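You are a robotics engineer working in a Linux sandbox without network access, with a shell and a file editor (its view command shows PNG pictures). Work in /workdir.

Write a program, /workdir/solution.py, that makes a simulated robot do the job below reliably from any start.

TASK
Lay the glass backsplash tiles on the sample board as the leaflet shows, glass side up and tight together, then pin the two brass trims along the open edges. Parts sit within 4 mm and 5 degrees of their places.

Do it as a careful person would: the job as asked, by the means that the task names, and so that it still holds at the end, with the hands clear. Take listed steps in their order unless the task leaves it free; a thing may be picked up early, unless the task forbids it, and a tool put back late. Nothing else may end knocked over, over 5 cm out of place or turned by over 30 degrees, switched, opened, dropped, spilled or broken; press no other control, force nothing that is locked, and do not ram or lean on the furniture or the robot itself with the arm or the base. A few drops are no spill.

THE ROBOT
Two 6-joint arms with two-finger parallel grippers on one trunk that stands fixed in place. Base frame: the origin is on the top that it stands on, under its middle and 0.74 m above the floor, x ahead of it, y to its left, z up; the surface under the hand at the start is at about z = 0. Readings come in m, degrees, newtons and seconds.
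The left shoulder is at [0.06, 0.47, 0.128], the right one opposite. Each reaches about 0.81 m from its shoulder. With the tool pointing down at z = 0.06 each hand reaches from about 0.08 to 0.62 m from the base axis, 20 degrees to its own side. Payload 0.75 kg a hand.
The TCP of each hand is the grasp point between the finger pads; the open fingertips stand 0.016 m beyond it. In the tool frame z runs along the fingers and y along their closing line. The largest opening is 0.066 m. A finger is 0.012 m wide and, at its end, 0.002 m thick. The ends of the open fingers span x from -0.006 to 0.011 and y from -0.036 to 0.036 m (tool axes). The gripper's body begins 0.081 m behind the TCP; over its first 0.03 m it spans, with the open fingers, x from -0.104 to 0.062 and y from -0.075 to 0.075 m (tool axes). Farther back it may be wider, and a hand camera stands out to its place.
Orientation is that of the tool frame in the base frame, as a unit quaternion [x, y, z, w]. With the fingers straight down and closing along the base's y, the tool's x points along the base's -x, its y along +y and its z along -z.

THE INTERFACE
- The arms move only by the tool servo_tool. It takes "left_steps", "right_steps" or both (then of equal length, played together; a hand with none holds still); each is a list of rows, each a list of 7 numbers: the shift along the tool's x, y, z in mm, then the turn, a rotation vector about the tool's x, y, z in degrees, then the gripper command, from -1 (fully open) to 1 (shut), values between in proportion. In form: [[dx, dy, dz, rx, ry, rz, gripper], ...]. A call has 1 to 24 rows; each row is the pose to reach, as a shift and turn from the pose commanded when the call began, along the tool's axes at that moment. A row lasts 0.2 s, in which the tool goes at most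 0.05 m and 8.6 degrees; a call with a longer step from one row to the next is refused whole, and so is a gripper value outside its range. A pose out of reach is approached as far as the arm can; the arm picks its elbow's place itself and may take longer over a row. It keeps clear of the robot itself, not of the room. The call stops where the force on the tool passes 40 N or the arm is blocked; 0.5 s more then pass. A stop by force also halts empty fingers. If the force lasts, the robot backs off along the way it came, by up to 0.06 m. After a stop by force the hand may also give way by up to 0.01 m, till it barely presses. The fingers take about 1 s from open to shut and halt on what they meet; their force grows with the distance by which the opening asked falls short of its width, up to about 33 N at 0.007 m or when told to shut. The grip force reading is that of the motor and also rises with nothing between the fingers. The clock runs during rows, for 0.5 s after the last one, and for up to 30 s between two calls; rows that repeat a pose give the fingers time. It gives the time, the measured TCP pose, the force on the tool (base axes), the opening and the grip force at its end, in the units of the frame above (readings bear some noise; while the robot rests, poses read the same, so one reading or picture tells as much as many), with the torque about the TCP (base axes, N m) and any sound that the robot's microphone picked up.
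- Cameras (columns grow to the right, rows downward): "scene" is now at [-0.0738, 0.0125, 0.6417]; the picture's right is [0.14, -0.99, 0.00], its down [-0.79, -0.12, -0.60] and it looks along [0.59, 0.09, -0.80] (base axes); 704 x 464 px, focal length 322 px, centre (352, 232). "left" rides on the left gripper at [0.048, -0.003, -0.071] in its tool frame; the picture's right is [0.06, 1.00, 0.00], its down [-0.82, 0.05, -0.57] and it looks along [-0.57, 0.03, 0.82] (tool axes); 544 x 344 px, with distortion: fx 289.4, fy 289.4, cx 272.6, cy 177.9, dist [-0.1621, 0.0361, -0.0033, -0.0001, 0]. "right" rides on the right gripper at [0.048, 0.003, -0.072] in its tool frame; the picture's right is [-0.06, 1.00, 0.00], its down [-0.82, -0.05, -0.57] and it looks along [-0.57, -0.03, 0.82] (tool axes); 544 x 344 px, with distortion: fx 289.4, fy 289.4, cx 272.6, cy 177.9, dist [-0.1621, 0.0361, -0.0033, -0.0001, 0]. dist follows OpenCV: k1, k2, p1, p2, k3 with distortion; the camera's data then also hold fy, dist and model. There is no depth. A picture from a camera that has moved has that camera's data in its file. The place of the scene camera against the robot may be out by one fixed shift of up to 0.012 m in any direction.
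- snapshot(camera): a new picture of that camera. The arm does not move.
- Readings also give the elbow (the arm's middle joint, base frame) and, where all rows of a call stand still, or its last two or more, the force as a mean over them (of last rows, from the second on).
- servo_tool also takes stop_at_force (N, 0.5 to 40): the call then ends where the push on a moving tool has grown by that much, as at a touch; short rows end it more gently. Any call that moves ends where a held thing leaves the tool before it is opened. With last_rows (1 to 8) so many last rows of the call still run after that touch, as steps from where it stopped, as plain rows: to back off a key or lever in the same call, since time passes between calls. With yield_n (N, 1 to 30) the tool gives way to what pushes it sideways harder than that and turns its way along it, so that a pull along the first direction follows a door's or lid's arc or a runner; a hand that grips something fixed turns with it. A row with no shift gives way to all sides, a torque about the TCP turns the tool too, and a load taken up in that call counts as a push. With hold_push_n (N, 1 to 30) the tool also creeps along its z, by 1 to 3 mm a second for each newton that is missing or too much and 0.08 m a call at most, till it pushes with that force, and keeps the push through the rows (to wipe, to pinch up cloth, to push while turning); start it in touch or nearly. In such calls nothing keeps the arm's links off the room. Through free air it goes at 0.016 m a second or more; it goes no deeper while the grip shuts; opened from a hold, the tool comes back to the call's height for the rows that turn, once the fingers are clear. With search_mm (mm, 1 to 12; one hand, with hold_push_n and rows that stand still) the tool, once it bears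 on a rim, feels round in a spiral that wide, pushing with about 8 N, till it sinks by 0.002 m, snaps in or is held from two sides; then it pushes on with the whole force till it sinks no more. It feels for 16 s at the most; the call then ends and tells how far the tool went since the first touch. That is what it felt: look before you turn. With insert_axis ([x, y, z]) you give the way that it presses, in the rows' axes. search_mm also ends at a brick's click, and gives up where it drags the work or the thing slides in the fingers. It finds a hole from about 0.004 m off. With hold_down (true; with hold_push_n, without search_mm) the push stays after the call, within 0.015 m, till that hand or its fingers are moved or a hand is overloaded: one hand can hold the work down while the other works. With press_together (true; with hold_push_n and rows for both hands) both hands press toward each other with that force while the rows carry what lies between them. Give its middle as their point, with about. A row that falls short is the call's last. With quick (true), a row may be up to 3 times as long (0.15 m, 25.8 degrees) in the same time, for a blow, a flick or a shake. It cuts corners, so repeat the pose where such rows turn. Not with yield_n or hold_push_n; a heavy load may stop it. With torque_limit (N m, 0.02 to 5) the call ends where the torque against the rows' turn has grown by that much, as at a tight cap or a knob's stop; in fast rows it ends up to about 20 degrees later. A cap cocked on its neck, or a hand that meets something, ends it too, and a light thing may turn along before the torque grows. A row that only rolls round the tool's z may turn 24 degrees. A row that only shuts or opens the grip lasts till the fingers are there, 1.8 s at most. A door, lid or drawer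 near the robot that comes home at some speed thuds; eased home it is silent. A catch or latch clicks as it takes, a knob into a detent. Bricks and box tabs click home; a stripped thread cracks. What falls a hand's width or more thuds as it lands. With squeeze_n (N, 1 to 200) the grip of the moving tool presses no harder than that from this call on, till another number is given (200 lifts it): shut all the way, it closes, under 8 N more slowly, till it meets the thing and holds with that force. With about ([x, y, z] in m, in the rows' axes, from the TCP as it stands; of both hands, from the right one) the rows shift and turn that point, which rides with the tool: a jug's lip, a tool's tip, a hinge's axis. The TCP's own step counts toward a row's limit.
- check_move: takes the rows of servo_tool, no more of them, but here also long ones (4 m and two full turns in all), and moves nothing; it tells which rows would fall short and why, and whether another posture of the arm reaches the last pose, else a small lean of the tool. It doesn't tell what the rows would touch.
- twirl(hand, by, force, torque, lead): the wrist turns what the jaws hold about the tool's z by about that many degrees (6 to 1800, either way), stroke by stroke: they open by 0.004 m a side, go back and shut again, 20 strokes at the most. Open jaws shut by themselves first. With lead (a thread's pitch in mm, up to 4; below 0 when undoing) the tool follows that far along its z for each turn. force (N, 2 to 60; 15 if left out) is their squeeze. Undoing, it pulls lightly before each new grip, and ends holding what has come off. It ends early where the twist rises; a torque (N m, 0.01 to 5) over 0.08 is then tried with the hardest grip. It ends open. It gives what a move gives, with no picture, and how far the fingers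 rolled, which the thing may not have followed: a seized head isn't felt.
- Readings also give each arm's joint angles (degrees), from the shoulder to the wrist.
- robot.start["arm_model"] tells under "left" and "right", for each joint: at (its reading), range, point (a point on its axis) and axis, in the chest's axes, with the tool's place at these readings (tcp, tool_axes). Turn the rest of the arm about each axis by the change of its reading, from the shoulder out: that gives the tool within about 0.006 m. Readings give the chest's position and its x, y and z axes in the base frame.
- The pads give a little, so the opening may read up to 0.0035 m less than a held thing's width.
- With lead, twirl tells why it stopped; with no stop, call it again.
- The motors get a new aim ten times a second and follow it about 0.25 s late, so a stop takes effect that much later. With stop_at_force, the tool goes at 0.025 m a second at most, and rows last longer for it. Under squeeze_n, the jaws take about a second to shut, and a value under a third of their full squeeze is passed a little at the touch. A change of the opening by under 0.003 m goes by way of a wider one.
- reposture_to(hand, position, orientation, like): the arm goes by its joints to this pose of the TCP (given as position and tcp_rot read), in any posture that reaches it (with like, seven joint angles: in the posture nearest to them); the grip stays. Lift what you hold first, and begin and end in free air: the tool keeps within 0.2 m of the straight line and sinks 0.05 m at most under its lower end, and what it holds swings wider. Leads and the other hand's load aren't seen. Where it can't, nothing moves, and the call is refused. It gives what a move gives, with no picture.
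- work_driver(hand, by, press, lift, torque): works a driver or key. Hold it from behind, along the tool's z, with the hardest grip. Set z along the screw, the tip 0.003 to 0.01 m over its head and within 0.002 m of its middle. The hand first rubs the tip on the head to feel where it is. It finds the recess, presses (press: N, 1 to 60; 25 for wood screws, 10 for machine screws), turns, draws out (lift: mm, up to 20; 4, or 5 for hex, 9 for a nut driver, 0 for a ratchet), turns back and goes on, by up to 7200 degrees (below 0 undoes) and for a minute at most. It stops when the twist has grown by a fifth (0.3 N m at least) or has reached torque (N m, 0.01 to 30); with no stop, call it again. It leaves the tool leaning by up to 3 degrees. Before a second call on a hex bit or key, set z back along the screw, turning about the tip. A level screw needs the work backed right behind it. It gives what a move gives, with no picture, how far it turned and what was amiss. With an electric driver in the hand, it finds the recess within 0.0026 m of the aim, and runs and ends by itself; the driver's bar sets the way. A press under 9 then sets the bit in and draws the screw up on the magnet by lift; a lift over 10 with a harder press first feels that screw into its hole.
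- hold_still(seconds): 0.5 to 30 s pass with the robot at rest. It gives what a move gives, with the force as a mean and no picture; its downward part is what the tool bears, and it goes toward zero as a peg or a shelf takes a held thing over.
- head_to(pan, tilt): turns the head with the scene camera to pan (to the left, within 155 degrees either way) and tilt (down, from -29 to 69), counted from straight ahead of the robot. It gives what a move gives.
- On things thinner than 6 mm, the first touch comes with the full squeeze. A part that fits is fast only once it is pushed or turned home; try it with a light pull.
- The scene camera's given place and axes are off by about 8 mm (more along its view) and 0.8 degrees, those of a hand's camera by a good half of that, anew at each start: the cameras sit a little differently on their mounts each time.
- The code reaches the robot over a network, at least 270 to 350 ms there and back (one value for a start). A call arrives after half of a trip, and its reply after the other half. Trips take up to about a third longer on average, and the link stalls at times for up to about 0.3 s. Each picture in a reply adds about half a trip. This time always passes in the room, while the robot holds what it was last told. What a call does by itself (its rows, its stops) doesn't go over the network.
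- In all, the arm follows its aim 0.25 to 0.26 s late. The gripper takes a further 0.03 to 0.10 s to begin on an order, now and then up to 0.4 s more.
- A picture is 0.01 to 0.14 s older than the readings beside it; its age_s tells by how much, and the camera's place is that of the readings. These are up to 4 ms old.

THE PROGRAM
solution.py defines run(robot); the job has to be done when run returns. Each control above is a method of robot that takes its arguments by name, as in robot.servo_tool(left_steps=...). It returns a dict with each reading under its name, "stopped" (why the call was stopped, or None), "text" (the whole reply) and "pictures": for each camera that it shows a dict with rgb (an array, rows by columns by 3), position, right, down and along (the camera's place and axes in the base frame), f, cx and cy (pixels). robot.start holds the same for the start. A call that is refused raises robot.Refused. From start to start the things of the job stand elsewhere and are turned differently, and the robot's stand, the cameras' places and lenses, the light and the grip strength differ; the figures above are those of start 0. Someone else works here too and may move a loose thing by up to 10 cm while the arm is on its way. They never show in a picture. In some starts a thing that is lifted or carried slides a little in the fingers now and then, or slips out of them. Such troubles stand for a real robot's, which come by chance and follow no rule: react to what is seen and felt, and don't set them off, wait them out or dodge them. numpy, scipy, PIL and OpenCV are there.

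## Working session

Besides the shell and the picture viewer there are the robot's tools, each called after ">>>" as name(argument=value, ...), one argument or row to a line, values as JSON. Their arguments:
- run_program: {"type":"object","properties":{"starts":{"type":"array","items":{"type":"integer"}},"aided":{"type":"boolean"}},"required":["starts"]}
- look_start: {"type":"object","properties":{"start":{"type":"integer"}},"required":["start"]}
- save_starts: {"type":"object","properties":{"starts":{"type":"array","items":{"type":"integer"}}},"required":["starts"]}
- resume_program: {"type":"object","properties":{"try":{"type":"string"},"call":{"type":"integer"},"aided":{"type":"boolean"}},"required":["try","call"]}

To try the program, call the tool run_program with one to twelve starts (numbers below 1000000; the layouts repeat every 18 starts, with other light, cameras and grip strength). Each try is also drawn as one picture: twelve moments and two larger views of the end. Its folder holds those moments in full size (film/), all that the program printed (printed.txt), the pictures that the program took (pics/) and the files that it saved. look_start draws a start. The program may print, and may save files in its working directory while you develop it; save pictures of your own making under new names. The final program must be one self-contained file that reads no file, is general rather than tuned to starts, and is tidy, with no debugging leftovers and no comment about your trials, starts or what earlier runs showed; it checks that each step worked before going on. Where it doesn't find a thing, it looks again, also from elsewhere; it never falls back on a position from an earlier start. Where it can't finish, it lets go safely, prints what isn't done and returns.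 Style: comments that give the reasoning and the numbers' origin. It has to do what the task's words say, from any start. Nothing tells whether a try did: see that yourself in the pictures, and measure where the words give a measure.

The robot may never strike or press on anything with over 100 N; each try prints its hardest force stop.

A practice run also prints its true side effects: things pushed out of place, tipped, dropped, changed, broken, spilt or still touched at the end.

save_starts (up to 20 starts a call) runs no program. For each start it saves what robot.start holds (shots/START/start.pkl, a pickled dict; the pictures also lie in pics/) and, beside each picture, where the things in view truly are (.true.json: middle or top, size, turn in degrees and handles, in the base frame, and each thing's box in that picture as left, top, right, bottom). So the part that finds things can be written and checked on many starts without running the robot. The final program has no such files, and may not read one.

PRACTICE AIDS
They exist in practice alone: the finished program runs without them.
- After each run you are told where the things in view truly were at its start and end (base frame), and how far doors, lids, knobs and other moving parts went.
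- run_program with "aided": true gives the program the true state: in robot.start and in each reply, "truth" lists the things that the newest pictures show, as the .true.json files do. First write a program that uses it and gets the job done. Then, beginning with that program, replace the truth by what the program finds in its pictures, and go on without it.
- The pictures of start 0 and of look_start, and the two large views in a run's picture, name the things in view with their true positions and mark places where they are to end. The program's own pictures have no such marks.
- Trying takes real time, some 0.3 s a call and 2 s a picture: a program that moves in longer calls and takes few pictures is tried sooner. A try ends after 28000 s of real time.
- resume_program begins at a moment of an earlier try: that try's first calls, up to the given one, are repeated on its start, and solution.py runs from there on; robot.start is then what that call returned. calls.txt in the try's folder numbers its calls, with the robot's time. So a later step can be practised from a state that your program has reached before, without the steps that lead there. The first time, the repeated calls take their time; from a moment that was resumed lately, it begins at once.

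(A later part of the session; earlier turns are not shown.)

```bash
cd /workdir; cat src/p4_things.py
```

```text
# ---------------------------------------------------------------------------
# Where things are
# ---------------------------------------------------------------------------

# The joints read off by constant angles, drawn anew at each start. With those
# known, the hand's pose is still out by about this much, changing with posture.
OFFSET_SIGMA = np.array([1.5, 1.5, 1.5, 3, 3, 3]) * DEG
LEFT_OVER = spread(1.8, 0.45)
# The share of an outline that has to lie on edges. Chance fits are more likely the
# wider the search; a part's fit may be weaker, as its colour is checked too.
SURE_SUPPORT, GOOD_SUPPORT, FAIR_SUPPORT = 0.8, 0.72, 0.6


class Calibration:
    """A Kalman filter over both arms' joint offsets and the board's place and heading."""

    def __init__(self):
        self.state = np.zeros(15)
        self.covariance = np.diag(np.r_[OFFSET_SIGMA, OFFSET_SIGMA, 1, 1, 10] ** 2)

    def board(self, state=None):
        x, y, angle = (self.state if state is None else state)[12:]
        return shift(x, y, BOARD_TOP) @ turn(2, angle)

    def learn(self, arm, fit):
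        """Takes in a fit of the board, made where the arm now stands. False if it makes no sense."""
        own = slice(0, 6) if arm.side == "left" else slice(6, 12)
        read, seen = arm.joints - arm.offsets, inverse(arm.hand) @ fit.pose

        def miss(state):
            return to_step(inverse(forward(arm.side, read + state[own]) @ seen) @ self.board(state))

        # Second try: the board is loose, and may have been moved since the last view.
        for moved in (self.covariance[12, 12] == 1, True):
            prior, covariance = self.state.copy(), self.covariance.copy()
            if moved:
                prior[12:] = *fit.pose[:2, 3], heading(fit.pose)
                covariance[12:, 12:] += np.diag([0.1, 0.1, 0.5]) ** 2
            state = prior
            for _ in range(3):
                slopes = np.array([miss(state + 1e-6 * step) - miss(state) for step in np.eye(15)]).T / 1e-6
                surprise = slopes @ (state - prior) - miss(state)
                weights = np.linalg.inv(slopes @ covariance @ slopes.T + fit.covariance + LEFT_OVER)
                gain = covariance @ slopes.T @ weights
                state = prior + gain @ surprise
            if surprise @ weights @ surprise < 30:  # chi-square, 6 degrees of freedom
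                self.state, self.covariance = state, covariance - gain @ slopes @ covariance
                return True
        return False


def refit(picture, shape, guess, prior, slack, covers=(), least=GOOD_SUPPORT):
    """Fits a shape where it should be, and also with the slack that a nudge would need. None if neither fits."""
    near, far = (fit_shape(picture, shape, guess, prior + more, covers) for more in (0, slack))
    # The far fit mustn't win merely by hiding a part of its outline.
    better = far.support > max(near.support + 0.05, least + 0.1) and (far.seen > 0.85 * near.seen or near.support < least)
    fit = far if better else near
    return fit if fit.support > least and fit.seen > 60 else None


class Thing:
    """The board or a loose part, followed from picture to picture."""

    least_support = GOOD_SUPPORT

    def __init__(self, pose, covariance, seen_from=None):
        self.pose, self.covariance, self.seen_from = pose, covariance, seen_from

    def follow(self, picture, shape, slack, covers=()):
        """Returns the support that the picture gives; zero if it doesn't show the thing."""
        # The hand's hidden error changes with its way since the last picture.
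        way = np.ones(6) if self.seen_from is None else to_step(inverse(self.seen_from) @ picture.hand)
        share = min(1.0, np.linalg.norm(way[:3]) / 0.1 + np.linalg.norm(way[3:]) / 0.5)
        prior = self.covariance + share * LEFT_OVER + spread(0.3, 0.1)
        fit = refit(picture, shape, self.pose, prior, slack, covers, self.least_support)
        if fit:
            self.pose, self.covariance, self.seen_from = fit.pose, fit.covariance, picture.hand
        return fit.support if fit else 0.0


class Part(Thing):
    """A loose part. Its colour is voted on by all pictures of it."""

    least_support = FAIR_SUPPORT

    def __init__(self, kind, pose, covariance, seen_from=None, rank=(True, 1.0), astray=False):
        super().__init__(pose, covariance, seen_from)
        self.kind, self.rank, self.astray = kind, rank, astray
        self.votes = {}
        # A glimpse tells neither where a part ends, nor which way up a trim lies.
        self.examined = kind in TILE_KINDS and rank[0]

    def vote(self, shades):
        for colour, shade in shades.items():
            self.votes[colour] = self.votes.get(colour, 0) + shade
        self.kind = max((kind for kind in TILE_KINDS + TRIM_KINDS if kind.size == self.kind.size),
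                        key=lambda kind: self.votes[kind.colour])

    def agreement(self, pictures):
        """Follows the part through some pictures. Tells how well two or more of them show it in one and the same place."""
        seen = [(support, self.pose[:3, 3]) for picture in pictures if (support := self.follow(picture, part_shape(self.kind), 0))]
        if sum(support > GOOD_SUPPORT for support, _ in seen) < 2:
            return 0.0
        middle = np.mean([place for _, place in seen], 0)
        score = sum((support - FAIR_SUPPORT) * math.exp(-(math.dist(place, middle) / (8 * MM)) ** 2) for support, place in seen)
        # The outline of a backing also fits a tile that lies face up, so it has to fit clearly better.
        return score * (1 if face_up(self.pose) else 0.85)

    def overlaps(self, other):
        return any(box_distance(part_box(a.kind), (inverse(level(a.pose)) @ b.pose)[:3, 3] * (1, 1, 0)) < 6 * MM
                   and abs(a.pose[2, 3] - b.pose[2, 3]) < 0.03 for a, b in ((self, other), (other, self)))


class Load:
    """A part in the fingers. hold is its pose in the hand's frame."""

    def __init__(self, part, hand):
        self.part, self.kind, self.taken_at = part, part.kind, hand
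        # Shutting puts the part midway between the pads and square to them.
        hold = inverse(hand) @ part.pose
        across = int(np.abs(hold[1, :3]).argmax())
        self.width = self.kind.size[across]
        normal = hold[:3, across] * np.sign(hold[1, across])
        self.hold = to_pose(np.r_[0, 0, 0, np.cross(normal, (0, 1, 0))]) @ hold
        self.hold[1, 3] = 0

    def follow(self, picture):
        """Between the pads it can only slide and swing in their plane."""
        into_part = np.kron(np.eye(2), self.hold[:3, :3].T)
        prior, slack = (into_part @ covariance @ into_part.T
                        for covariance in (spread(1.5, 0.6, 1.2, 0.6, 1.2, 0.5), spread(6, 0.5, 4, 1, 6, 0.5)))
        fit = refit(picture, part_shape(self.kind), picture.hand @ self.hold, prior, slack, least=FAIR_SUPPORT)
        if fit:
            self.hold = inverse(picture.hand) @ fit.pose
        return fit is not None


def guess_spread(picture, guess, *sigmas):
    """The covariance of a guess whose height was assumed: if it lies lower, it is farther along the line of sight."""
    ray = picture.camera[:3, 3] - guess[:3, 3]
    ray = guess[:3, :3].T @ ray * 12 * MM / ray[2]
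    covariance = spread(*sigmas)
    covariance[:3, :3] += np.outer(ray, ray)
    return covariance


def sighted_parts(picture, kind, count, tilt):
    """Fits of the parts of one kind that a picture shows, with their looks. They may lie tilted by about tilt degrees."""
    for guess in part_guesses(picture, kind, 24 * MM, count):  # the usual height of a part's middle
        prior = guess_spread(picture, guess, 13.5 if kind in TRIM_KINDS else 6, 6, 4, tilt, tilt, 5)
        fit = fit_shape(picture, part_shape(kind), guess, prior)
        seen = looks(picture, kind, fit.pose)
        # The mosaic's many short edges never all show, and chance doesn't make such a pattern.
        sure = fit.support > (GOOD_SUPPORT if kind == MOSAIC else SURE_SUPPORT)
        if sure and fit.seen > 120 and -8 * MM < fit.pose[2, 3] < 55 * MM and max(seen.shades.values()) > 0.2:
            yield fit, seen


def tumbled_guesses(picture, kind):
    """Poses of a tile that may lie steeply tilted, on edge or face down, each with how unsure its roll is (degrees)."""
    length, width, thickness = kind.size
    # Its glass or its backing shows, maybe foreshortened.
    for (colour, side), share in itertools.product(((kind.colour, 1), ("white", -1)), (1, 0.55)):
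        patch = Kind(kind.name, (length, width * share, thickness), colour)
        turns = same_looks(patch)
        for guess, turned, roll in itertools.product(part_guesses(picture, patch, 18 * MM, 3), turns[:len(turns) // 2], range(30, 360, 30)):
            pose = guess @ turned @ turn(0, roll * DEG)
            ray = picture.camera[:3, 3] - pose[:3, 3]
            # The share of the width that this side would cover in a view from above.
            if abs(side * pose[:3, 2] @ ray / ray[2] - share) < 0.35:
                yield pose, 12
    # On edge, the rim of its glass shows as a stripe.
    stripe = kind._replace(size=(length, 6 * MM, width))
    for guess, roll in itertools.product(part_guesses(picture, stripe, width / 2 + 10 * MM, 4), (90, -90)):
        yield guess @ turn(0, roll * DEG), 2


def tumbled_tiles(picture, kind, plausible):
    """The tiles that fit at those of the guesses that are plausible."""
    for guess, roll in tumbled_guesses(picture, kind):
        if plausible(guess):
            fit = fit_shape(picture, part_shape(kind), guess, guess_spread(picture, guess, 5, 5, 5, roll, 8, 8))
            if fit.support > GOOD_SUPPORT and fit.seen > 120 and apply(fit.pose, box_corners(part_box(kind)))[:, 2].min() > -8 * MM:
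                yield Part(kind, fit.pose, fit.covariance, picture.hand, rank=(True, 2.0))


def bar_shape(length):
    return part_shape(SHORT_TRIM._replace(size=(length,) + SHORT_TRIM.size[1:]))


def trace_bar(picture, guess):
    """Follows a brass bar both ways from a guess at a piece of it.

    Returns the middle and the length of the stretch that shows, and whether both of its ends do.
    """
    pose = guess
    for length, prior in ((0.1, spread(0.1, 8, 8, 1, 3, 5)), (0.15, spread(0.1, 2, 8, 1, 3, 1.5))):
        pose = fit_shape(picture, bar_shape(length), pose, prior).pose
    outline = Outline(picture, bar_shape(0.6), pose)
    strength = outline.strengths(3)[0].max(1)
    # Evidence for the bar at every 4 mm: the two long edges together. What doesn't show counts nothing.
    cells = np.round((outline.points[:, 0] + 0.3) / (4 * MM)).astype(int)
    evidence = np.bincount(cells, ramp(strength, 0.08, 0.3) - 0.55, 151)
    shown = np.bincount(cells, minlength=151) >= 2
    total = np.r_[0, np.cumsum(np.where(shown, evidence, -0.01))]
    gains = total[None, 76:] - total[:76, None]
    first, last = np.unravel_index(gains.argmax(), gains.shape) + np.array([0, 76])
    ended = shown[max(first - 3, 0):first].all() and shown[last:last + 3].all()
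    return pose @ shift((first + last - 1) * 2 * MM - 0.3), (last - first) * 4 * MM, ended


def measure_trim(picture, middle, length):
    """The kind and the fit of a trim that was traced from end to end, or None."""
    eye = picture.camera[:3, 3]
    for kind in TRIM_KINDS:
        # It looks longer or shorter than it is if it lies nearer or farther than guessed.
        pose = shift(*(middle[:3, 3] - eye) * (kind.size[0] / length - 1)) @ middle
        if -15 * MM < pose[2, 3] < 60 * MM:
            fit = fit_shape(picture, part_shape(kind), pose, spread(2.5, 3, 6, 1, 3, 0.7))
            if fit.support > GOOD_SUPPORT:
                return kind, fit
    return None


def pin_signs(picture, kind, pose):
    """How clearly pins show at both ends of a trim, were it rolled by 1, 2 or 3 quarter turns.

    A pin differs from what lies 9 mm before and after it along the bar; shadows and glare are wider.
    """
    signs = []
    for quarters in (1, 2, 3):
        patch = np.array([(x, y, z) for x in range(-4, 5) for y in (-1.5, 0, 1.5) for z in (1, 3, 5, 7)]) * MM
        ends = []
        for foot in pin_feet(kind):
            here, before, after = (sample(picture.rgb, picture.pixels(apply(pose @ turn(0, quarters * math.pi / 2), foot + patch + (x, 0, 0))))
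                                   for x in (0, -9 * MM, 9 * MM))
            outside = np.maximum(np.maximum(np.minimum(before, after) - here, here - np.maximum(before, after)), 0)
            # The mean over the pin's length, at the place along the bar where it is greatest.
            ends.append(np.linalg.norm(outside, axis=1).reshape(9, -1).mean(1).max())
        signs.append(min(ends))
    return np.array(signs)


def find_mount(arm):
    """Finds where the camera truly sits, from the open fingers in its picture."""
    picture = arm.picture()
    picture.camera, picture.free[4:-4, 4:-4] = arm.mount, 1
    # The task gives about 4 mm and 0.4 degrees for this error.
    turned = adjoint(arm.mount)
    fit = fit_shape(picture, finger_shape(arm.gap), np.eye(4), turned @ spread(4, 4, 5.5, 0.3, 0.3, 0.3) @ turned.T)
    if fit.support > 0.85:
        arm.mount = inverse(fit.pose) @ arm.mount
    return fit.support > 0.85


def find_board(picture, shape, covers=(), near=None):
    """The best fit of the board anywhere in a picture, or None."""
    wide = spread(12, 12, 12, 4, 4, 5)
    fits = [] if near is None else [fit_shape(picture, shape, near, wide, covers)]
    if not fits or fits[0].support < 0.85:
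        fits += [fit_shape(picture, shape, guess, wide, covers) for guess in board_guesses(picture)]
    fits = [fit for fit in fits if fit.support > GOOD_SUPPORT and fit.seen > 500 and fit.covariance[:2, :2].trace() < (3 * MM) ** 2]
    return max(fits, key=lambda fit: fit.support, default=None)


def find_trays(pictures, covers):
    """The poses of the trays that some pictures show, each by the picture that shows most of its outline."""
    fits = [fit_shape(picture, Shape([bevelled(TRAY)]), guess, spread(6, 6, 2, 0.5, 0.5, 3), covers)
            for picture in pictures for guess in tray_guesses(picture)]
    poses = []
    for fit in sorted(fits, key=lambda fit: -fit.support * fit.seen):
        if fit.support > GOOD_SUPPORT and fit.seen > 150 and all(distance(fit.pose, pose) > 0.2 for pose in poses):
            poses.append(fit.pose)
    return poses


def hand_pose(x, y, z, facing, lean=0.0):
    """A hand whose camera faces this way; the fingers lean that way too by lean."""
    return shift(x, y, z) @ turn(2, facing) @ turn(1, -lean) @ POINTING_DOWN


def vantage(target, height, facing, lean):
    """The hand at a height, with a point just under the fingertips in its picture."""
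    hand = hand_pose(0, 0, height, facing, lean)
    eye, ray = apply(hand, (0.044, 0, -0.087)), hand[:3, :3] @ (-0.35, 0, 1)
    return shift(*(target - eye - ray * (target[2] - eye[2]) / ray[2])) @ hand
```

```bash
cd /workdir; cat src/p5_plan.py
```

```text
# ---------------------------------------------------------------------------
# Choosing arm, grip and way
# ---------------------------------------------------------------------------

HOVER = 42 * MM
LOWEST_HOVER = 68 * MM  # a carried trim's pins then clear a trim on its cradles by 14 mm
# Leaning the hand lengthens the reach. Beyond these its cameras come near the parts.
LEANS = np.array([0, 8, -8, 16, -16, 23, -23, 30]) * DEG
# The fingertips go this far under a part's top, so that a trim's pins are well
# in before a finger meets the tiles; but they stay a little over a tile's underside.
GRIP_DEPTH, UNDER_FINGERS = 8.5 * MM, 1.7 * MM
# Two hands on one part grip this far to either side of its middle, which leaves 12 mm between their fingers.
SHARED_GRIP = 15 * MM
# How much wider than a part the fingers open to take it, and what less room costs.
FINGER_PLAYS = [16 * MM, 8 * MM]
CRAMPED = dict(zip(FINGER_PLAYS + [0.0], (0, 2, 20)))

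Grip = namedtuple("Grip", "side lean along")
# A way to do something: what it costs, the arm, its poses there, and whatever else the planner needs.
Way = namedtuple("Way", "cost arm hands detail")


def above(hand):
    return shift(z=max(HOVER, LOWEST_HOVER - hand[2, 3])) @ hand


def grip_pose(kind, lean, along=0.0):
    """The hand in a part's frame: it grips across the width and faces along x."""
    depth = min(GRIP_DEPTH, kind.size[2] - UNDER_FINGERS)
    height = kind.size[2] / 2 - depth + TIP_HALF_WIDTH * abs(math.sin(lean))
    return shift(along, 0, height) @ turn(1, -lean) @ POINTING_DOWN


class Room:
    """What stands up from the table and has to be kept clear of."""

    # The camera mast and the arms' feet: x, y, radius, height.
    POSTS = [(0, 0, 0.06, 0.7), (0.06, 0.47, 0.085, 0.16), (0.06, -0.47, 0.085, 0.16)]
    HAND = np.r_[box_corners(HAND_BODY), [(0, -0.036, 0), (0, 0.036, 0)]]
    # The robot won't bring a low hand too near the mast or its own foot. By check_move, the
    # limit lies up to 0.19 and 0.23 m from their axes, depending on how the hand is turned.
    MAST_REACH, FOOT_REACH = 0.205, 0.25
    # Room to spare toward them, for the hand's error, and what it costs to have no more than that.
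    MARGINS, CROWDED = np.array([0, 5, 10, 16]) * MM, [9, 4, 1.2, 0]
    CLEAR_HEIGHT = 55 * MM  # of a carried part, over whatever lies on the table

    def __init__(self):
        self.leaflet = np.array([0.4, 0.05])
        self.left_wall = 0.59  # it can't be nearer than the left arm's foot allows
        self.snags, self.drags = [], []

    def put_leaflet_behind(self, board):
        """The leaflet's stand begins 45 mm or more beyond the board, and about in line with it."""
        self.leaflet = np.array([apply(board, box_corners(SLAB))[:, 0].max() + 0.04, board[1, 3]])

    def find_left_wall(self, picture):
        """The wall lies at least as far out as the table's wood is seen to go."""
        ys = np.arange(self.left_wall, 0.85, 5 * MM)
        points = np.array([[(x, y, 0) for x in np.arange(0.15, 0.7, 10 * MM)] for y in ys])
        pixels = picture.pixels(points)
        shown = picture.shows(pixels) & (np.linalg.norm(points - picture.camera[:3, 3], axis=2) < 0.5)
        wood = (sample(picture.colours["wood"], pixels) * shown).sum(1)
        self.left_wall = ys[wood > np.maximum(6, shown.sum(1) / 2)].max(initial=self.left_wall)

    def intrusion(self, points):
        """How deep the worst of some points reaches into anything."""
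        x, y, z = points.T
        # The stand is 0.42 m wide and 0.27 m high, and its face leans back by 30 degrees.
        depths = [np.minimum.reduce([x - self.leaflet[0] - 0.6 * z, 0.26 - np.abs(y - self.leaflet[1]), 0.29 - z])]
        depths += [np.minimum(radius - np.hypot(x - a, y - b), height - z) for a, b, radius, height in self.POSTS]
        # Ornaments stand in the far right corner; walls run along the back and the left.
        depths += [np.minimum.reduce([x - 0.5, -0.42 - y, 0.22 - z]), x - 0.76, y - self.left_wall + 15 * MM]
        return max(0.0, np.max(depths))

    def bulk(self, side, joints):
        """The outermost points of the hand, and of the elbow, which swings out to the wall as the hand comes near."""
        elbow = apply(turn(2, joints[0]) @ turn(1, joints[1]), (0, 0, 0.3)) + shoulder(side) + (0, 0.045, 0)
        return np.r_[apply(forward(side, joints), self.HAND), [elbow]]

    @contextlib.contextmanager
    def wary(self, hand):
        """If what is done at a pose goes wrong, it likely would again: later plans shun that pose."""
        try:
            yield
        except Trouble:
            self.snags.append(hand)
            raise

    def strain(self, arm, *hands):
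        """A cost for working at poses: infinite out of reach, about 1 for a mild drawback."""
        joints = [arm.solve(hand) for hand in hands]
        if any(angles is None for angles in joints):
            return math.inf
        # A straight elbow makes the hand unsteady, a twisted wrist means long turns.
        stretch = ramp(min(angles[2] for angles in joints), 70 * DEG, 32 * DEG)
        # The fingers at a snag again count once, with the same lean twice.
        snags = sum(math.exp(-(distance(hands[0], snag) / (12 * MM)) ** 2) * (1 + (hands[0][:3, 2] @ snag[:3, 2] > 0.98))
                    for snag in self.snags if abs(hands[0][:3, 1] @ snag[:3, 1]) > 0.9)
        # A hand that is rolled to suit a tilted part may lower its body's flank onto the board.
        flank = hands[0][2, 3] + HAND_BODY.high[2] * hands[0][2, 2] - HAND_BODY.high[1] * abs(hands[0][2, 1])
        return (3 * stretch ** 2 + 0.4 * (joints[0][5] / math.pi) ** 2 + 3 * snags + 10 * ramp(flank, 40 * MM, 15 * MM)
                + self.intrusion(np.concatenate([self.bulk(arm.side, angles) for angles in joints])) / (8 * MM))

    def ranked(self, options, wanted):
        """Sorts ways to work low over the table by their full cost, and drops the impossible ones.

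        Near its own body the robot is asked about each, till an arm has as many good ways as wanted.
        """
        options = [way._replace(cost=way.cost + self.strain(way.arm, *way.hands, *map(above, way.hands))) for way in options]
        kept, good = [], Counter()
        for way in sorted((way for way in options if way.cost < math.inf), key=lambda way: way.cost):
            inside, axis, hand = max(((reach - math.dist(axis, hand[:2, 3]), axis, hand) for hand in way.hands for axis, reach
                                      in (((0, 0), self.MAST_REACH), (shoulder(way.arm.side)[:2], self.FOOT_REACH))), key=lambda each: each[0])
            if inside < 0:
                kept.append(way)
            elif good[way.arm] < wanted:
                inward = (axis - hand[:2, 3]) / math.dist(axis, hand[:2, 3])
                # Friction makes the command lie about 3 mm lower than the hand.
                count = way.arm.allowed([above(hand)] + [shift(*margin * inward, -3 * MM) @ hand for margin in self.MARGINS])
                good[way.arm] += count > len(self.MARGINS)
                if count > 1:
                    kept.append(way._replace(cost=way.cost + self.CROWDED[count - 2]))
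        return sorted(kept, key=lambda way: way.cost)

    def route(self, arm, goal, carried):
        """Poses on the way to a goal, the goal last. carried are points that ride with the hand."""
        start, end = arm.hand, arm.solve(goal, SAFE_LEEWAY / 2)
        if end is None:
            return [goal]

        def via(x, y, share, z=None):
            pose = forward(arm.side, arm.joints + share * (end - arm.joints))
            pose[:3, 3] = x, y, start[2, 3] + share * (goal[2, 3] - start[2, 3]) if z is None else z
            return pose

        def cost(poses):
            joints, worst = arm.joints, 0.0
            for pose in poses:
                if arm.solve(pose, SAFE_LEEWAY / 2) is None:
                    return math.inf
                for joints in arm.line(joints, pose, TRAVEL_STEP):
                    load = apply(forward(arm.side, joints), carried)
                    worst = max(worst, self.intrusion(np.r_[self.bulk(arm.side, joints), load]), self.CLEAR_HEIGHT - load[:, 2].min(initial=1))
            return worst + len(poses) * MM

        (x0, y0), (x1, y1) = start[:2, 3], goal[:2, 3]
        inner = np.clip(min(x0, x1), 0.24, 0.34)
        routes = [[goal], [via(x0, y1, 0.7), goal], [via(x1, y0, 0.3), goal], [via(inner, y0, 0.2), via(inner, y1, 0.8), goal]]
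        # A trim that is turned up on the way needs half its length of height for that.
        routes += [[via(x, y, share, 0.2), goal] for x, y, share in ((x0, y0, 0.1), (x1, y1, 0.9), (inner, y0, 0.3), (inner, y1, 0.7))]
        return min(routes, key=cost)


def finger_play(obstacles, kind, pose, grip):
    """How much wider than a part the fingers can open without meeting any (box, pose); 0 if they have no room."""
    width = np.abs(grip[:3, 1]) @ kind.size
    for play in FINGER_PLAYS:
        # Heights are known to about 3 mm, so the finger's last 3 mm are left out.
        finger = np.array([(x, y, -z) for x in (-7, 0, 7) for y, z in ((-2, 3), (3, 3), (5.5, 8), (8, 13))]) * MM
        points = apply(pose @ grip, np.r_[on_finger(finger, width + play, 1), on_finger(finger, width + play, -1)])
        if all(box_distance(box, apply(inverse(place), points)).min() > 0 for box, place in obstacles):
            return play
    return 0.0


def grips(room, arms, kind, pose, crosswise=True, obstacles=(), among=None):
    """For each grip that can be had on a part, its cost and the part's pose turned to suit it.

    Given grips to choose among, it is a quick check that keeps well away from the robot's body.
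    """
    options = []
    arms = [arm for arm in arms if np.linalg.norm(pose[:3, 3] - shoulder(arm.side)) < 0.74]
    # Off its middle a part tends to turn in the fingers, so that is a last resort. Trims are too heavy for much of it.
    offset, count = (SHARED_GRIP, 3) if kind.colour == "brass" else (min(25 * MM, kind.size[0] / 5), 5)
    for steps, turned in itertools.product([0, -1, 1, -2, 2][:count], same_looks(kind if crosswise else GREEN)):
        if among is not None and all(grip.along != steps * offset for grip in among):
            continue
        cramped = CRAMPED[finger_play(obstacles, kind, pose @ turned, grip_pose(kind, 0, steps * offset))] if obstacles else 0
        for arm, lean in itertools.product(arms, LEANS):
            grip = Grip(arm.side, lean, steps * offset)
            if among is None or grip in among:
                options.append(Way(cramped + (lean / (35 * DEG)) ** 2 + 1.7 * abs(steps), arm,
                                   [pose @ turned @ grip_pose(kind, lean, grip.along)], (grip, pose @ turned)))
    return {way.detail[0]: (way.cost, way.detail[1]) for way in reversed(room.ranked(options, 0 if among else 4))}


def cheapest(*sets):
    """The cost and the grip that suit some sets of grips best; the grip is None if they share none."""
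    return min([(sum(each[grip][0] for each in sets), grip) for grip in set.intersection(*map(set, sets))] or [(math.inf, None)])


def drags(room, arms, kind, pose, obstacles):
    """Offsets by which a part can be drawn aside, each with its cost and that of a grip there."""
    among = [Grip(side, lean, 0.0) for side in SIDES for lean in LEANS[[0, 3, 4, 7]]]
    outline = apply(pose, outline_points(kind.size[0] - 5 * MM, kind.size[1] - 5 * MM))

    def caught(points):
        return room.intrusion(points) // (10 * MM) + sum(np.sum(box_distance(box, apply(inverse(place), points)) == 0) for box, place in obstacles)

    for angle in np.arange(0, 360, 45) * DEG:
        direction = turn(2, heading(pose) + angle)[:3, 0]
        # Not all obstacles are known: sideways is the likelier way out, and no way should be tried twice.
        cost = 2 + 0.5 * abs(math.cos(angle)) + 3 * sum(math.dist(place, pose[:3, 3]) < 0.06 and direction @ tried > 0.5 for place, tried in room.drags)
        for length in np.array([10, 25, 50, 75, 100]) * MM:
            if any(caught(outline + share * length * direction) > caught(outline) for share in (0.8, 1)):
                break
            there = grips(room, arms, kind, shift(*length * direction) @ level(pose), obstacles=obstacles, among=among)
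            yield cost + length / (60 * MM) + cheapest(there)[0], length * direction


def touching_poses(kind, pose):
    """Ways for the shut fingertips to rest on a part's top, as (cost, hand)."""
    for along, facing, lean in itertools.product((0, -0.35, 0.35), np.arange(0, 360, 45) * DEG, LEANS[[0, 3, 4, 7]]):
        top = apply(pose, (along * kind.size[0], 0, kind.size[2] / 2)) + (0, 0, TIP_HALF_WIDTH * abs(math.sin(lean)))
        yield (lean / (25 * DEG)) ** 2 + 8 * abs(along), hand_pose(*top, heading(pose) + facing, lean)


Handover = namedtuple("Handover", "cost giver first taker second meeting")


def plan_handover(room, arms, part, obstacles):
    """How one hand can lift a part that lies on its face or side, and hold it out for the other to take the right way up.

    first and second are the two hands in the part's frame, meeting is the part's pose in the air.
    """
    kind, rng = part.kind, np.random.default_rng(0)
    roll, lying = as_it_lies(kind, part.pose)
    firsts, seconds = ([rolled @ turned @ grip_pose(sized, lean, along)
                        for along in (SHARED_GRIP, -SHARED_GRIP) for turned in same_looks(sized) for lean in LEANS[[0, 3, 4, 6, 7]]]
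                       for rolled, sized in ((roll, lying), (np.eye(4), kind)))
    body = np.array(list(itertools.product(*np.linspace(HAND_BODY.low, HAND_BODY.high, 6).T)))
    lifts = []
    for giver, first in itertools.product(arms, firsts):
        hand = part.pose @ first
        cost = room.strain(giver, hand, above(hand)) + CRAMPED[finger_play(obstacles, kind, part.pose, first)]
        if cost < math.inf:
            # The second grip lies on the part's other half, and keeps the grippers' bodies apart.
            matches = [index for index, second in enumerate(seconds) if first[:2, 3] @ second[:2, 3] < -SHARED_GRIP ** 2 / 2
                       and box_distance(HAND_BODY, apply(inverse(first) @ second, body)).min() > 5 * MM]
            lifts.append((cost + 3 * (roll[:3, 2] @ first[:3, 0]) ** 2, giver, first, matches))
    least = min((lift[0] for lift in lifts), default=0)

    def strain(arm, hand):
        joints = arm.solve(hand)
        if joints is None:
            return math.inf
        # A hand that isn't pointing down may bring its body or its wrist near the table.
        bulk = apply(hand, np.r_[box_corners(HAND_BODY), box_corners(WRIST)])
        return (room.strain(arm, hand, hand @ shift(z=-HOVER)) + room.intrusion(bulk) / (8 * MM)
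                + 20 * ramp(bulk[:, 2].min(), 0.09, 0.04) + 0.2 * joints[3] ** 2 + ((joints[4] - 65 * DEG) / (45 * DEG)) ** 4)

    best = Handover(math.inf, *[None] * 5)
    # Few poses suit both arms, and which ones depends on how the part lies: so draw many between the arms.
    for _ in range(4000):
        if best.cost < least + 2.6:  # the meeting's height alone costs 1
            break
        meeting = shift(*rng.uniform((0.22, -0.12, 0.2), (0.42, 0.12, 0.33)))
        meeting[:3, :3] = Rotation.from_quat(rng.normal(size=4)).as_matrix()
        place_cost = room.intrusion(apply(meeting, box_corners(part_box(kind)))) / (4 * MM) + 5 * meeting[2, 3]
        for cost, giver, first, matches in lifts:
            if cost + place_cost < best.cost and (cost := cost + place_cost + strain(giver, meeting @ first)) < best.cost:
                taker = arms[arms[0] is giver]
                for second in (seconds[index] for index in matches):
                    total = cost + strain(taker, meeting @ second) + 3 * second[2, 0] ** 2
                    if total < best.cost:
                        best = Handover(total, giver, first, taker, second, meeting)
    return best


def resting_places(kind, laid):
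    """Flat places on the board to set a part down for the other hand, as (cost, pose)."""
    boxes = [SLAB] + RAILS + [slot_box(slot) for slot in laid]
    low, high = (np.array([getattr(box, end) for box in boxes]) for end in ("low", "high"))

    def heights(points, grown):
        inside = np.all((points[:, None, :2] >= low[:, :2] - grown) & (points[:, None, :2] <= high[:, :2] + grown), 2)
        return np.where(inside, high[:, 2], -1).max(1)

    length, width, thickness = kind.size
    # A trim stands on its pins, which have to miss all joints and holes.
    feet, legs, margin = outline_points(0.8 * length, 0.8 * width), 0.0, 0.1 * MM
    if kind in TRIM_KINDS:
        feet, legs, margin = pin_feet(kind), PIN_LENGTH, 7 * MM
    # The part itself, and the room that the open fingers need.
    needed = np.r_[outline_points(length, width), outline_points(12 * MM, width + 26 * MM)]
    for x, y, angle in itertools.product(np.arange(-140, 141, 20) * MM, np.arange(-105, 106, 15) * MM, np.arange(0, 180, 30) * DEG):
        pose = shift(x, y) @ turn(2, angle)
        points = apply(pose, feet)
        under = np.r_[heights(points, margin), heights(points, -margin if legs else margin)]
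        if under.min() < max(under.max(), 0) or np.linalg.norm(points[:, None, :2] - HOLES, axis=2).min() < 1.5 * margin:
            continue
        if heights(apply(pose, needed), 8 * MM).max() <= under[0] + 0.75 * legs:
            # Fingers may disturb laid tiles, so the bare board is better.
            yield (2.0 if under[0] > 0 else 0.0), shift(z=under[0] + legs + thickness / 2) @ pose


# A finger's near and far edge from its tip up, in the hand's frame.
FINGER_SIDES = np.r_[np.linspace((4.9, 0, 0), (14.1, 0, -46), 24), np.linspace((-4.9, 0, 0), (-21.5, 0, -46), 24)] * MM
PUSH_HEIGHT, PUSH_RUN_UP = 2 * MM, 9 * MM


def pushing_poses(direction):
    """Ways for both fingertips to touch a tile's edge at the origin from behind a direction, as (cost, hand).

    Two fingertips side by side push a tile square, where one would let it jam askew.
    """
    for sign, lean in itertools.product((1, -1), LEANS):
        hand = hand_pose(0, 0, 0, math.atan2(sign * direction[1], sign * direction[0]), lean)
        points = apply(hand, FINGER_SIDES)
        points[:, 2] += (raised := PUSH_HEIGHT - points[:, 2].min())
        ahead = (points[points[:, 2] < 8 * MM] @ direction).max()
        # Fingers that hang over the tile press it down more than they push it.
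        overhang = (points[points[:, 2] < 20 * MM] @ direction).max() - ahead
        # Facing the tile, the camera sees the rails behind it.
        cost = (lean / (35 * DEG)) ** 2 + 2 * ramp(overhang, 5 * MM, 10 * MM) + 0.5 * (sign < 0)
        yield cost, shift(*(-ahead * direction + (0, 0, raised))) @ hand
```

```bash
cd /workdir; cat src/p6_bench.py
```

```text
# ---------------------------------------------------------------------------
# Getting about the bench and looking at it
# ---------------------------------------------------------------------------

BOARD_SLACK, PART_SLACK = spread(4, 4, 3, 1, 1, 2), spread(8, 8, 4, 2, 2, 5)
# Views of the board from well spread postures show all six joint offsets:
# facing (from the line shoulder to board, degrees), lean (degrees), height.
CALIBRATION_VIEWS = [(0, -15, 0.2), (60, 0, 0.14), (110, -15, 0.13), (0, 25, 0.1), (-50, 0, 0.14), (-90, -15, 0.15)]
# Points that each hand looks at in a search, y counted to its own side; the trays' usual places first.
SEARCH_POINTS = [[(0.3, 0.3), (0.44, 0.3), (0.44, 0.46), (0.3, 0.48), (0.2, 0.44)],
                 [(0.3, 0.58), (0.46, 0.6), (0.56, 0.46), (0.52, 0.24), (0.38, 0.16), (0.22, 0.2), (0.16, 0.06)],
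                 [(0.2, 0.36), (0.37, 0.38), (0.37, 0.53), (0.5, 0.38), (0.5, 0.14), (0.3, 0.1), (0.16, 0.15)]]
VIEW_STRAIN = 3.5  # allows for a stretched arm, or for using up half of the room kept to the leaflet
# A part that slips mostly comes to lie within the first of these distances of the hand, and rolls to the second at most.
FALL_RANGE, ROLL_RANGE = 0.12, 0.17
PATIENCE = 4500  # s, three times what the job takes without troubles


class Bench:
    """The arms, and what is known of the things before them."""

    def __init__(self, robot):
        self.arms = [Arm(robot, side) for side in SIDES]
        self.room = Room()
        self.board, self.trays = None, []
        self.laid, self.loose, self.lost = [], [], {}
        self.parked = set()
        self.deadline = self.arms[0].time + PATIENCE

    # Moving

    def go(self, arm, goal, alone=True):
        """Travels to a pose over the parts, once the other arm is out of the way."""
        for other in self.arms:
            if alone and other is not arm and other.side not in self.parked:
                self.park(other)
        self.parked.discard(arm.side)
        if arm.hand[2, 3] < LOWEST_HOVER - 10 * MM:
            arm.move((shift(z=LOWEST_HOVER - arm.hand[2, 3]) @ arm.hand, CAREFUL_STEP))
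        carried = np.zeros((0, 3))
        if arm.load:
            carried = apply(arm.load.hold, box_corners(part_box(arm.load.kind)))
        # With a load, a trouble is most likely a slip, which says nothing against the goal.
        with contextlib.nullcontext() if arm.load else self.room.wary(goal):
            arm.move(*self.room.route(arm, goal, carried))
        if arm.load and not arm.holding:
            raise Trouble(f"the {arm.load.kind.name} slipped out of the {arm.side} hand")

    def park(self, arm):
        self.go(arm, hand_pose(0.29, -0.47 * SIDES[arm.side], 0.15, 0), alone=False)
        self.parked.add(arm.side)

    def effort(self, arm, hand):
        """A cost for getting an arm to a pose, on the scale of Room.strain."""
        joints = arm.solve(hand)
        if joints is None:
            return math.inf
        return np.abs(joints - arm.joints).max() / (70 * DEG) + (arm.side in self.parked) * 1.5

    # Looking

    def views(self, target, height, facings=np.arange(0, 360, 30) * DEG, leans=(-15, 0, 15, 28)):
        """Vantages on a point as (arm, hand): the handiest first, then from other sides."""
        options = []
        for arm, facing, lean in itertools.product(self.arms, facings, leans):
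            hand = vantage(target, height, facing, lean * DEG)
            strain = self.room.strain(arm, hand)
            if strain < VIEW_STRAIN:
                options.append((strain + self.effort(arm, hand) + (lean / 30) ** 2 + 3 * bool(arm.load), facing, arm, hand))
        used = []
        for _, facing, arm, hand in sorted(options, key=lambda option: option[0]):
            if all(abs(wrap(facing - other)) > 50 * DEG for other in used):
                used.append(facing)
                yield arm, hand

    def look(self, arm, hand):
        if arm.time > self.deadline:
            raise OutOfTime("it is taking too long")
        if not arm.load:
            arm.opening = FULL_GAP
        self.go(arm, hand)
        return arm.picture()

    def covers(self, picture=None, arm=None):
        """The loose parts, and the one in the hand, as things that may hide others."""
        covers = [(part_box(part.kind), part.pose) for part in self.loose]
        if arm and arm.load:
            covers.append((part_box(arm.load.kind), picture.hand @ arm.load.hold))
        return covers

    def obstacles(self, part):
        """What may be in the way of fingers that take a part, as (box, pose)."""
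        boxes = RAILS + [slot_box(slot) for slot in self.laid]
        if box_distance(SLAB, (inverse(self.board.pose) @ part.pose)[:3, 3] * (1, 1, 0)) > 0:
            boxes.append(SLAB)
        # A tray stands in the way only of a part that reaches down to the table.
        on_table = apply(part.pose, box_corners(part_box(part.kind)))[:, 2].min() < 7 * MM
        return ([(box, self.board.pose) for box in boxes] + [(TRAY, pose) for pose in self.trays if on_table]
                + [(part_box(other.kind), other.pose) for other in self.loose if other is not part])

    def follow_board(self, arm, picture):
        return self.board.follow(picture, board_shape(self.laid), BOARD_SLACK, self.covers(picture, arm))

    def locate_board(self):
        """Finds the board anew, for it lies loose and may have been moved."""
        middle = np.array([0.33, 0.06, BOARD_TOP]) if self.board is None else self.board.pose[:3, 3]
        for aside in ((0, 0), (-0.09, 0), (0, -0.1), (0, 0.1)):
            for arm, hand in itertools.islice(self.views(middle + (*aside, 0), 0.17), 3):
                picture = self.look(arm, hand)
                fit = find_board(picture, board_shape(self.laid), self.covers(picture, arm), self.board and self.board.pose)
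                if fit:
                    if self.board is None or apply(fit.pose, box_corners(SLAB))[:, 0].max() > self.room.leaflet[0]:
                        self.room.put_leaflet_behind(fit.pose)
                    self.board = Thing(fit.pose, fit.covariance, picture.hand)
                    return
        raise Trouble("the sample board wasn't found")

    def calibrate(self):
        """Finds the cameras' mounts, the board, the joints' offsets, and the board's grey as each camera sees it."""
        for arm in self.arms:
            arm.opening = FULL_GAP
            self.park(arm)
            for facing in (40, -40, 90):
                if find_mount(arm):
                    break
                self.go(arm, hand_pose(*arm.hand[:3, 3], facing * DEG), alone=False)
        self.locate_board()
        calibration = Calibration()
        for arm in self.arms:
            greys = []
            for count, (facing, lean, height) in enumerate(CALIBRATION_VIEWS * 2):
                if count >= len(CALIBRATION_VIEWS) and len(greys) >= 5:
                    break
                middle = self.board.pose[:3, 3]
                out = (middle - shoulder(arm.side)) * (1, 1, 0)
                facing = math.atan2(out[1], out[0]) - SIDES[arm.side] * facing * DEG
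                # If the board's middle is out of reach, a nearer part of it will do.
                hands = (vantage(middle - back * out, height + 0.02 * (count >= len(CALIBRATION_VIEWS)), facing, lean * DEG)
                         for back in np.arange(0, 0.35, 0.02))
                hand = next((hand for hand in hands if self.room.strain(arm, hand) < VIEW_STRAIN), None)
                if hand is None:
                    continue
                picture = self.look(arm, hand)
                fit = find_board(picture, board_shape(), near=self.board.pose)
                if fit and calibration.learn(arm, fit):
                    greys.append(picture.hues_at(apply(fit.pose, outline_points(0.24, 0.17))))
                    self.board = Thing(calibration.board(), LEFT_OVER)
                    for each, offsets in zip(self.arms, calibration.state[:12].reshape(2, 6)):
                        each.offsets = offsets.copy()
            if len(greys) < 3:
                raise Trouble(f"the {arm.side} hand saw too little of the board to work by")
            arm.cast = np.median(np.concatenate(greys), 0)

    def is_fixed(self, picture, kind, pose):
        """Whether what looks like a loose part is a rail, a laid part or a drawing on the leaflet."""
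        boxes = RAILS + [slot_box(slot) for slot in self.laid]
        eye = apply(inverse(self.board.pose), picture.camera[:3, 3])
        ends = apply(inverse(self.board.pose) @ pose, [(sign * kind.size[0] / 2, 0, kind.size[2] / 2) for sign in (-1, 1)])
        # A part's height and tilt are unsure, so follow the lines of sight to where it would lie on the board.
        ends += (eye - ends) * (kind.size[2] - ends[:, 2:]) / (eye[2] - ends[:, 2:])
        x, y, _ = ends[1] - ends[0]
        square = kind in TRIM_KINDS or abs(math.sin(2 * math.atan2(y, x))) < 0.18
        margin = 8 * MM if kind in TRIM_KINDS else 2 * MM
        return (square and any(box.colour == kind.colour and box_distance(box, ends.mean(0)) < margin for box in boxes)
                or self.room.intrusion(pose[None, :3, 3]) > 0.03)

    def scan(self, picture, tilt=3):
        """Adds the parts in a picture to the loose ones. Of two sightings in one place, the better stays."""
        self.room.find_left_wall(picture)
        voted = []
        for kind in dict.fromkeys(slot.kind for slot in self.open_slots()):
            for fit, seen in sighted_parts(picture, kind, 4 + sum(slot.kind.colour == kind.colour for slot in self.laid), tilt):
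                if self.is_fixed(picture, kind, fit.pose):
                    continue
                part = Part(kind, fit.pose, fit.covariance, picture.hand, (seen.whole, fit.support * min(1, fit.seen / 250)))
                rivals = [other for other in self.loose if part.overlaps(other)]
                part.votes = next((other.votes for other in rivals if other.kind.size == kind.size), {})
                best = max(rivals + [part], key=lambda each: each.rank)
                self.loose = [other for other in self.loose if other not in rivals] + [best]
                if best.votes is part.votes:
                    best.vote({} if any(votes is best.votes for votes in voted) else seen.shades)
                    voted.append(best.votes)

    def is_open(self, slot):
        return not any(slot is done for done in self.laid)

    def open_slots(self):
        return [slot for slot in sum(ROWS, []) + TRIMS if self.is_open(slot)]

    def stock(self, kind):
        return [part for part in self.loose if part.kind == kind and part.examined]

    def search(self, enough, rounds=SEARCH_POINTS):
        """Looks over the table till enough() holds."""
        for points, arm in itertools.product(rounds, self.arms):
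            for x, y in points:
                if enough():
                    return
                target = np.array([x, -SIDES[arm.side] * y, 0.024])
                out = target - shoulder(arm.side)
                hands = (vantage(target, 0.18, math.atan2(out[1], out[0]), lean * DEG) for lean in (-15, -5, 5, 15))
                hand = next((hand for hand in hands if self.room.strain(arm, hand) < VIEW_STRAIN), None)
                if hand is not None:
                    self.scan(self.look(arm, hand))
        enough()

    def examine(self, glimpse):
        """Looks at a tile that was seen only in part. If no view shows its ends, it may adjoin its like."""
        self.loose.remove(glimpse)
        found = []
        for arm, hand in itertools.islice(self.views(glimpse.pose[:3, 3], 0.16, leans=(-15, 0, 15)), 3):
            self.scan(self.look(arm, hand), tilt=9 if glimpse.astray else 3)
            found = [part for part in self.loose if part.overlaps(glimpse) and part.kind in TILE_KINDS]
            if any(part.examined for part in found):
                break
        for part in found:
            part.examined, part.astray = True, glimpse.astray

    def find(self, kind):
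        """Searches till a part of a kind is in stock, if there is one."""
        def found():
            for _ in range(3):
                glimpses = [part for part in self.loose if not part.examined and part.kind.colour == kind.colour
                            and (part.astray or not self.stock(kind))]
                if glimpses:
                    self.examine(max(glimpses, key=lambda part: (part.astray, part.kind == kind, part.rank)))
            return self.stock(kind)

        self.search(found)
        if not self.stock(kind) and kind in self.lost:
            self.look_for(kind, self.lost[kind])
            found()

    def survey(self):
        self.search(lambda: False, SEARCH_POINTS[:1])

    def look_for(self, kind, place):
        """Searches around the place where a part went missing. It may have fallen, and moved others."""
        def reach(part):
            return math.dist(part.pose[:2, 3], place[:2])

        def is_new(part):
            return (part.kind == kind and reach(part) < ROLL_RANGE
                    and all(other.kind != kind or distance(part.pose, other.pose) > 0.015 for other in known))

        known = [part for part in self.loose if part.kind != kind or reach(part) > 0.02]
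        self.loose, self.lost[kind] = [part for part in self.loose if reach(part) > FALL_RANGE], place
        if math.dist(place[:2], self.board.pose[:2, 3]) < 0.35:
            self.locate_board()
        pictures = []
        # One view leaves a tile's tilt unsure. A trim will be examined anyway, so a glimpse of it is enough.
        for arm, hand in itertools.islice(self.views(np.r_[place[:2], 0.024], 0.16, leans=(-15, 0, 15)), 4):
            if kind in TILE_KINDS or not any(map(is_new, self.loose)):
                pictures.append(self.look(arm, hand))
                self.scan(pictures[-1], tilt=9)
        found = min(filter(is_new, self.loose), key=lambda part: (not part.rank[0], reach(part)), default=None)
        if kind in TILE_KINDS:
            found = self.find_tumbled(kind, place, pictures, known, found)
        if found:
            found.astray = True
        self.trays = find_trays(pictures, self.covers() + [(box, self.board.pose) for box in [SLAB] + RAILS])

    def find_tumbled(self, kind, place, pictures, known, sighted):
        """The tile near a place, however it lies, that several pictures agree on best; else the one sighted face up, if any."""
        def plausible(pose):
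            return math.dist(pose[:2, 3], place[:2]) < ROLL_RANGE and not self.room.intrusion(pose[None, :3, 3])

        def alike(part, others):
            return [other for other in others if other.kind.colour in (kind.colour, "white") and other.overlaps(part)]

        parts = [part for picture in pictures for part in tumbled_tiles(picture, kind, plausible) if not alike(part, known)
                 and not any(self.is_fixed(picture, kind._replace(colour=colour), part.pose) for colour in (kind.colour, "white"))]
        score, best = max(((part.agreement(pictures), part) for part in [sighted] + parts if part), key=lambda pair: pair[0], default=(0, None))
        if not score:
            return sighted
        self.loose = [other for other in self.loose if other not in alike(best, self.loose)] + [best]
        best.examined = True
        return best
```

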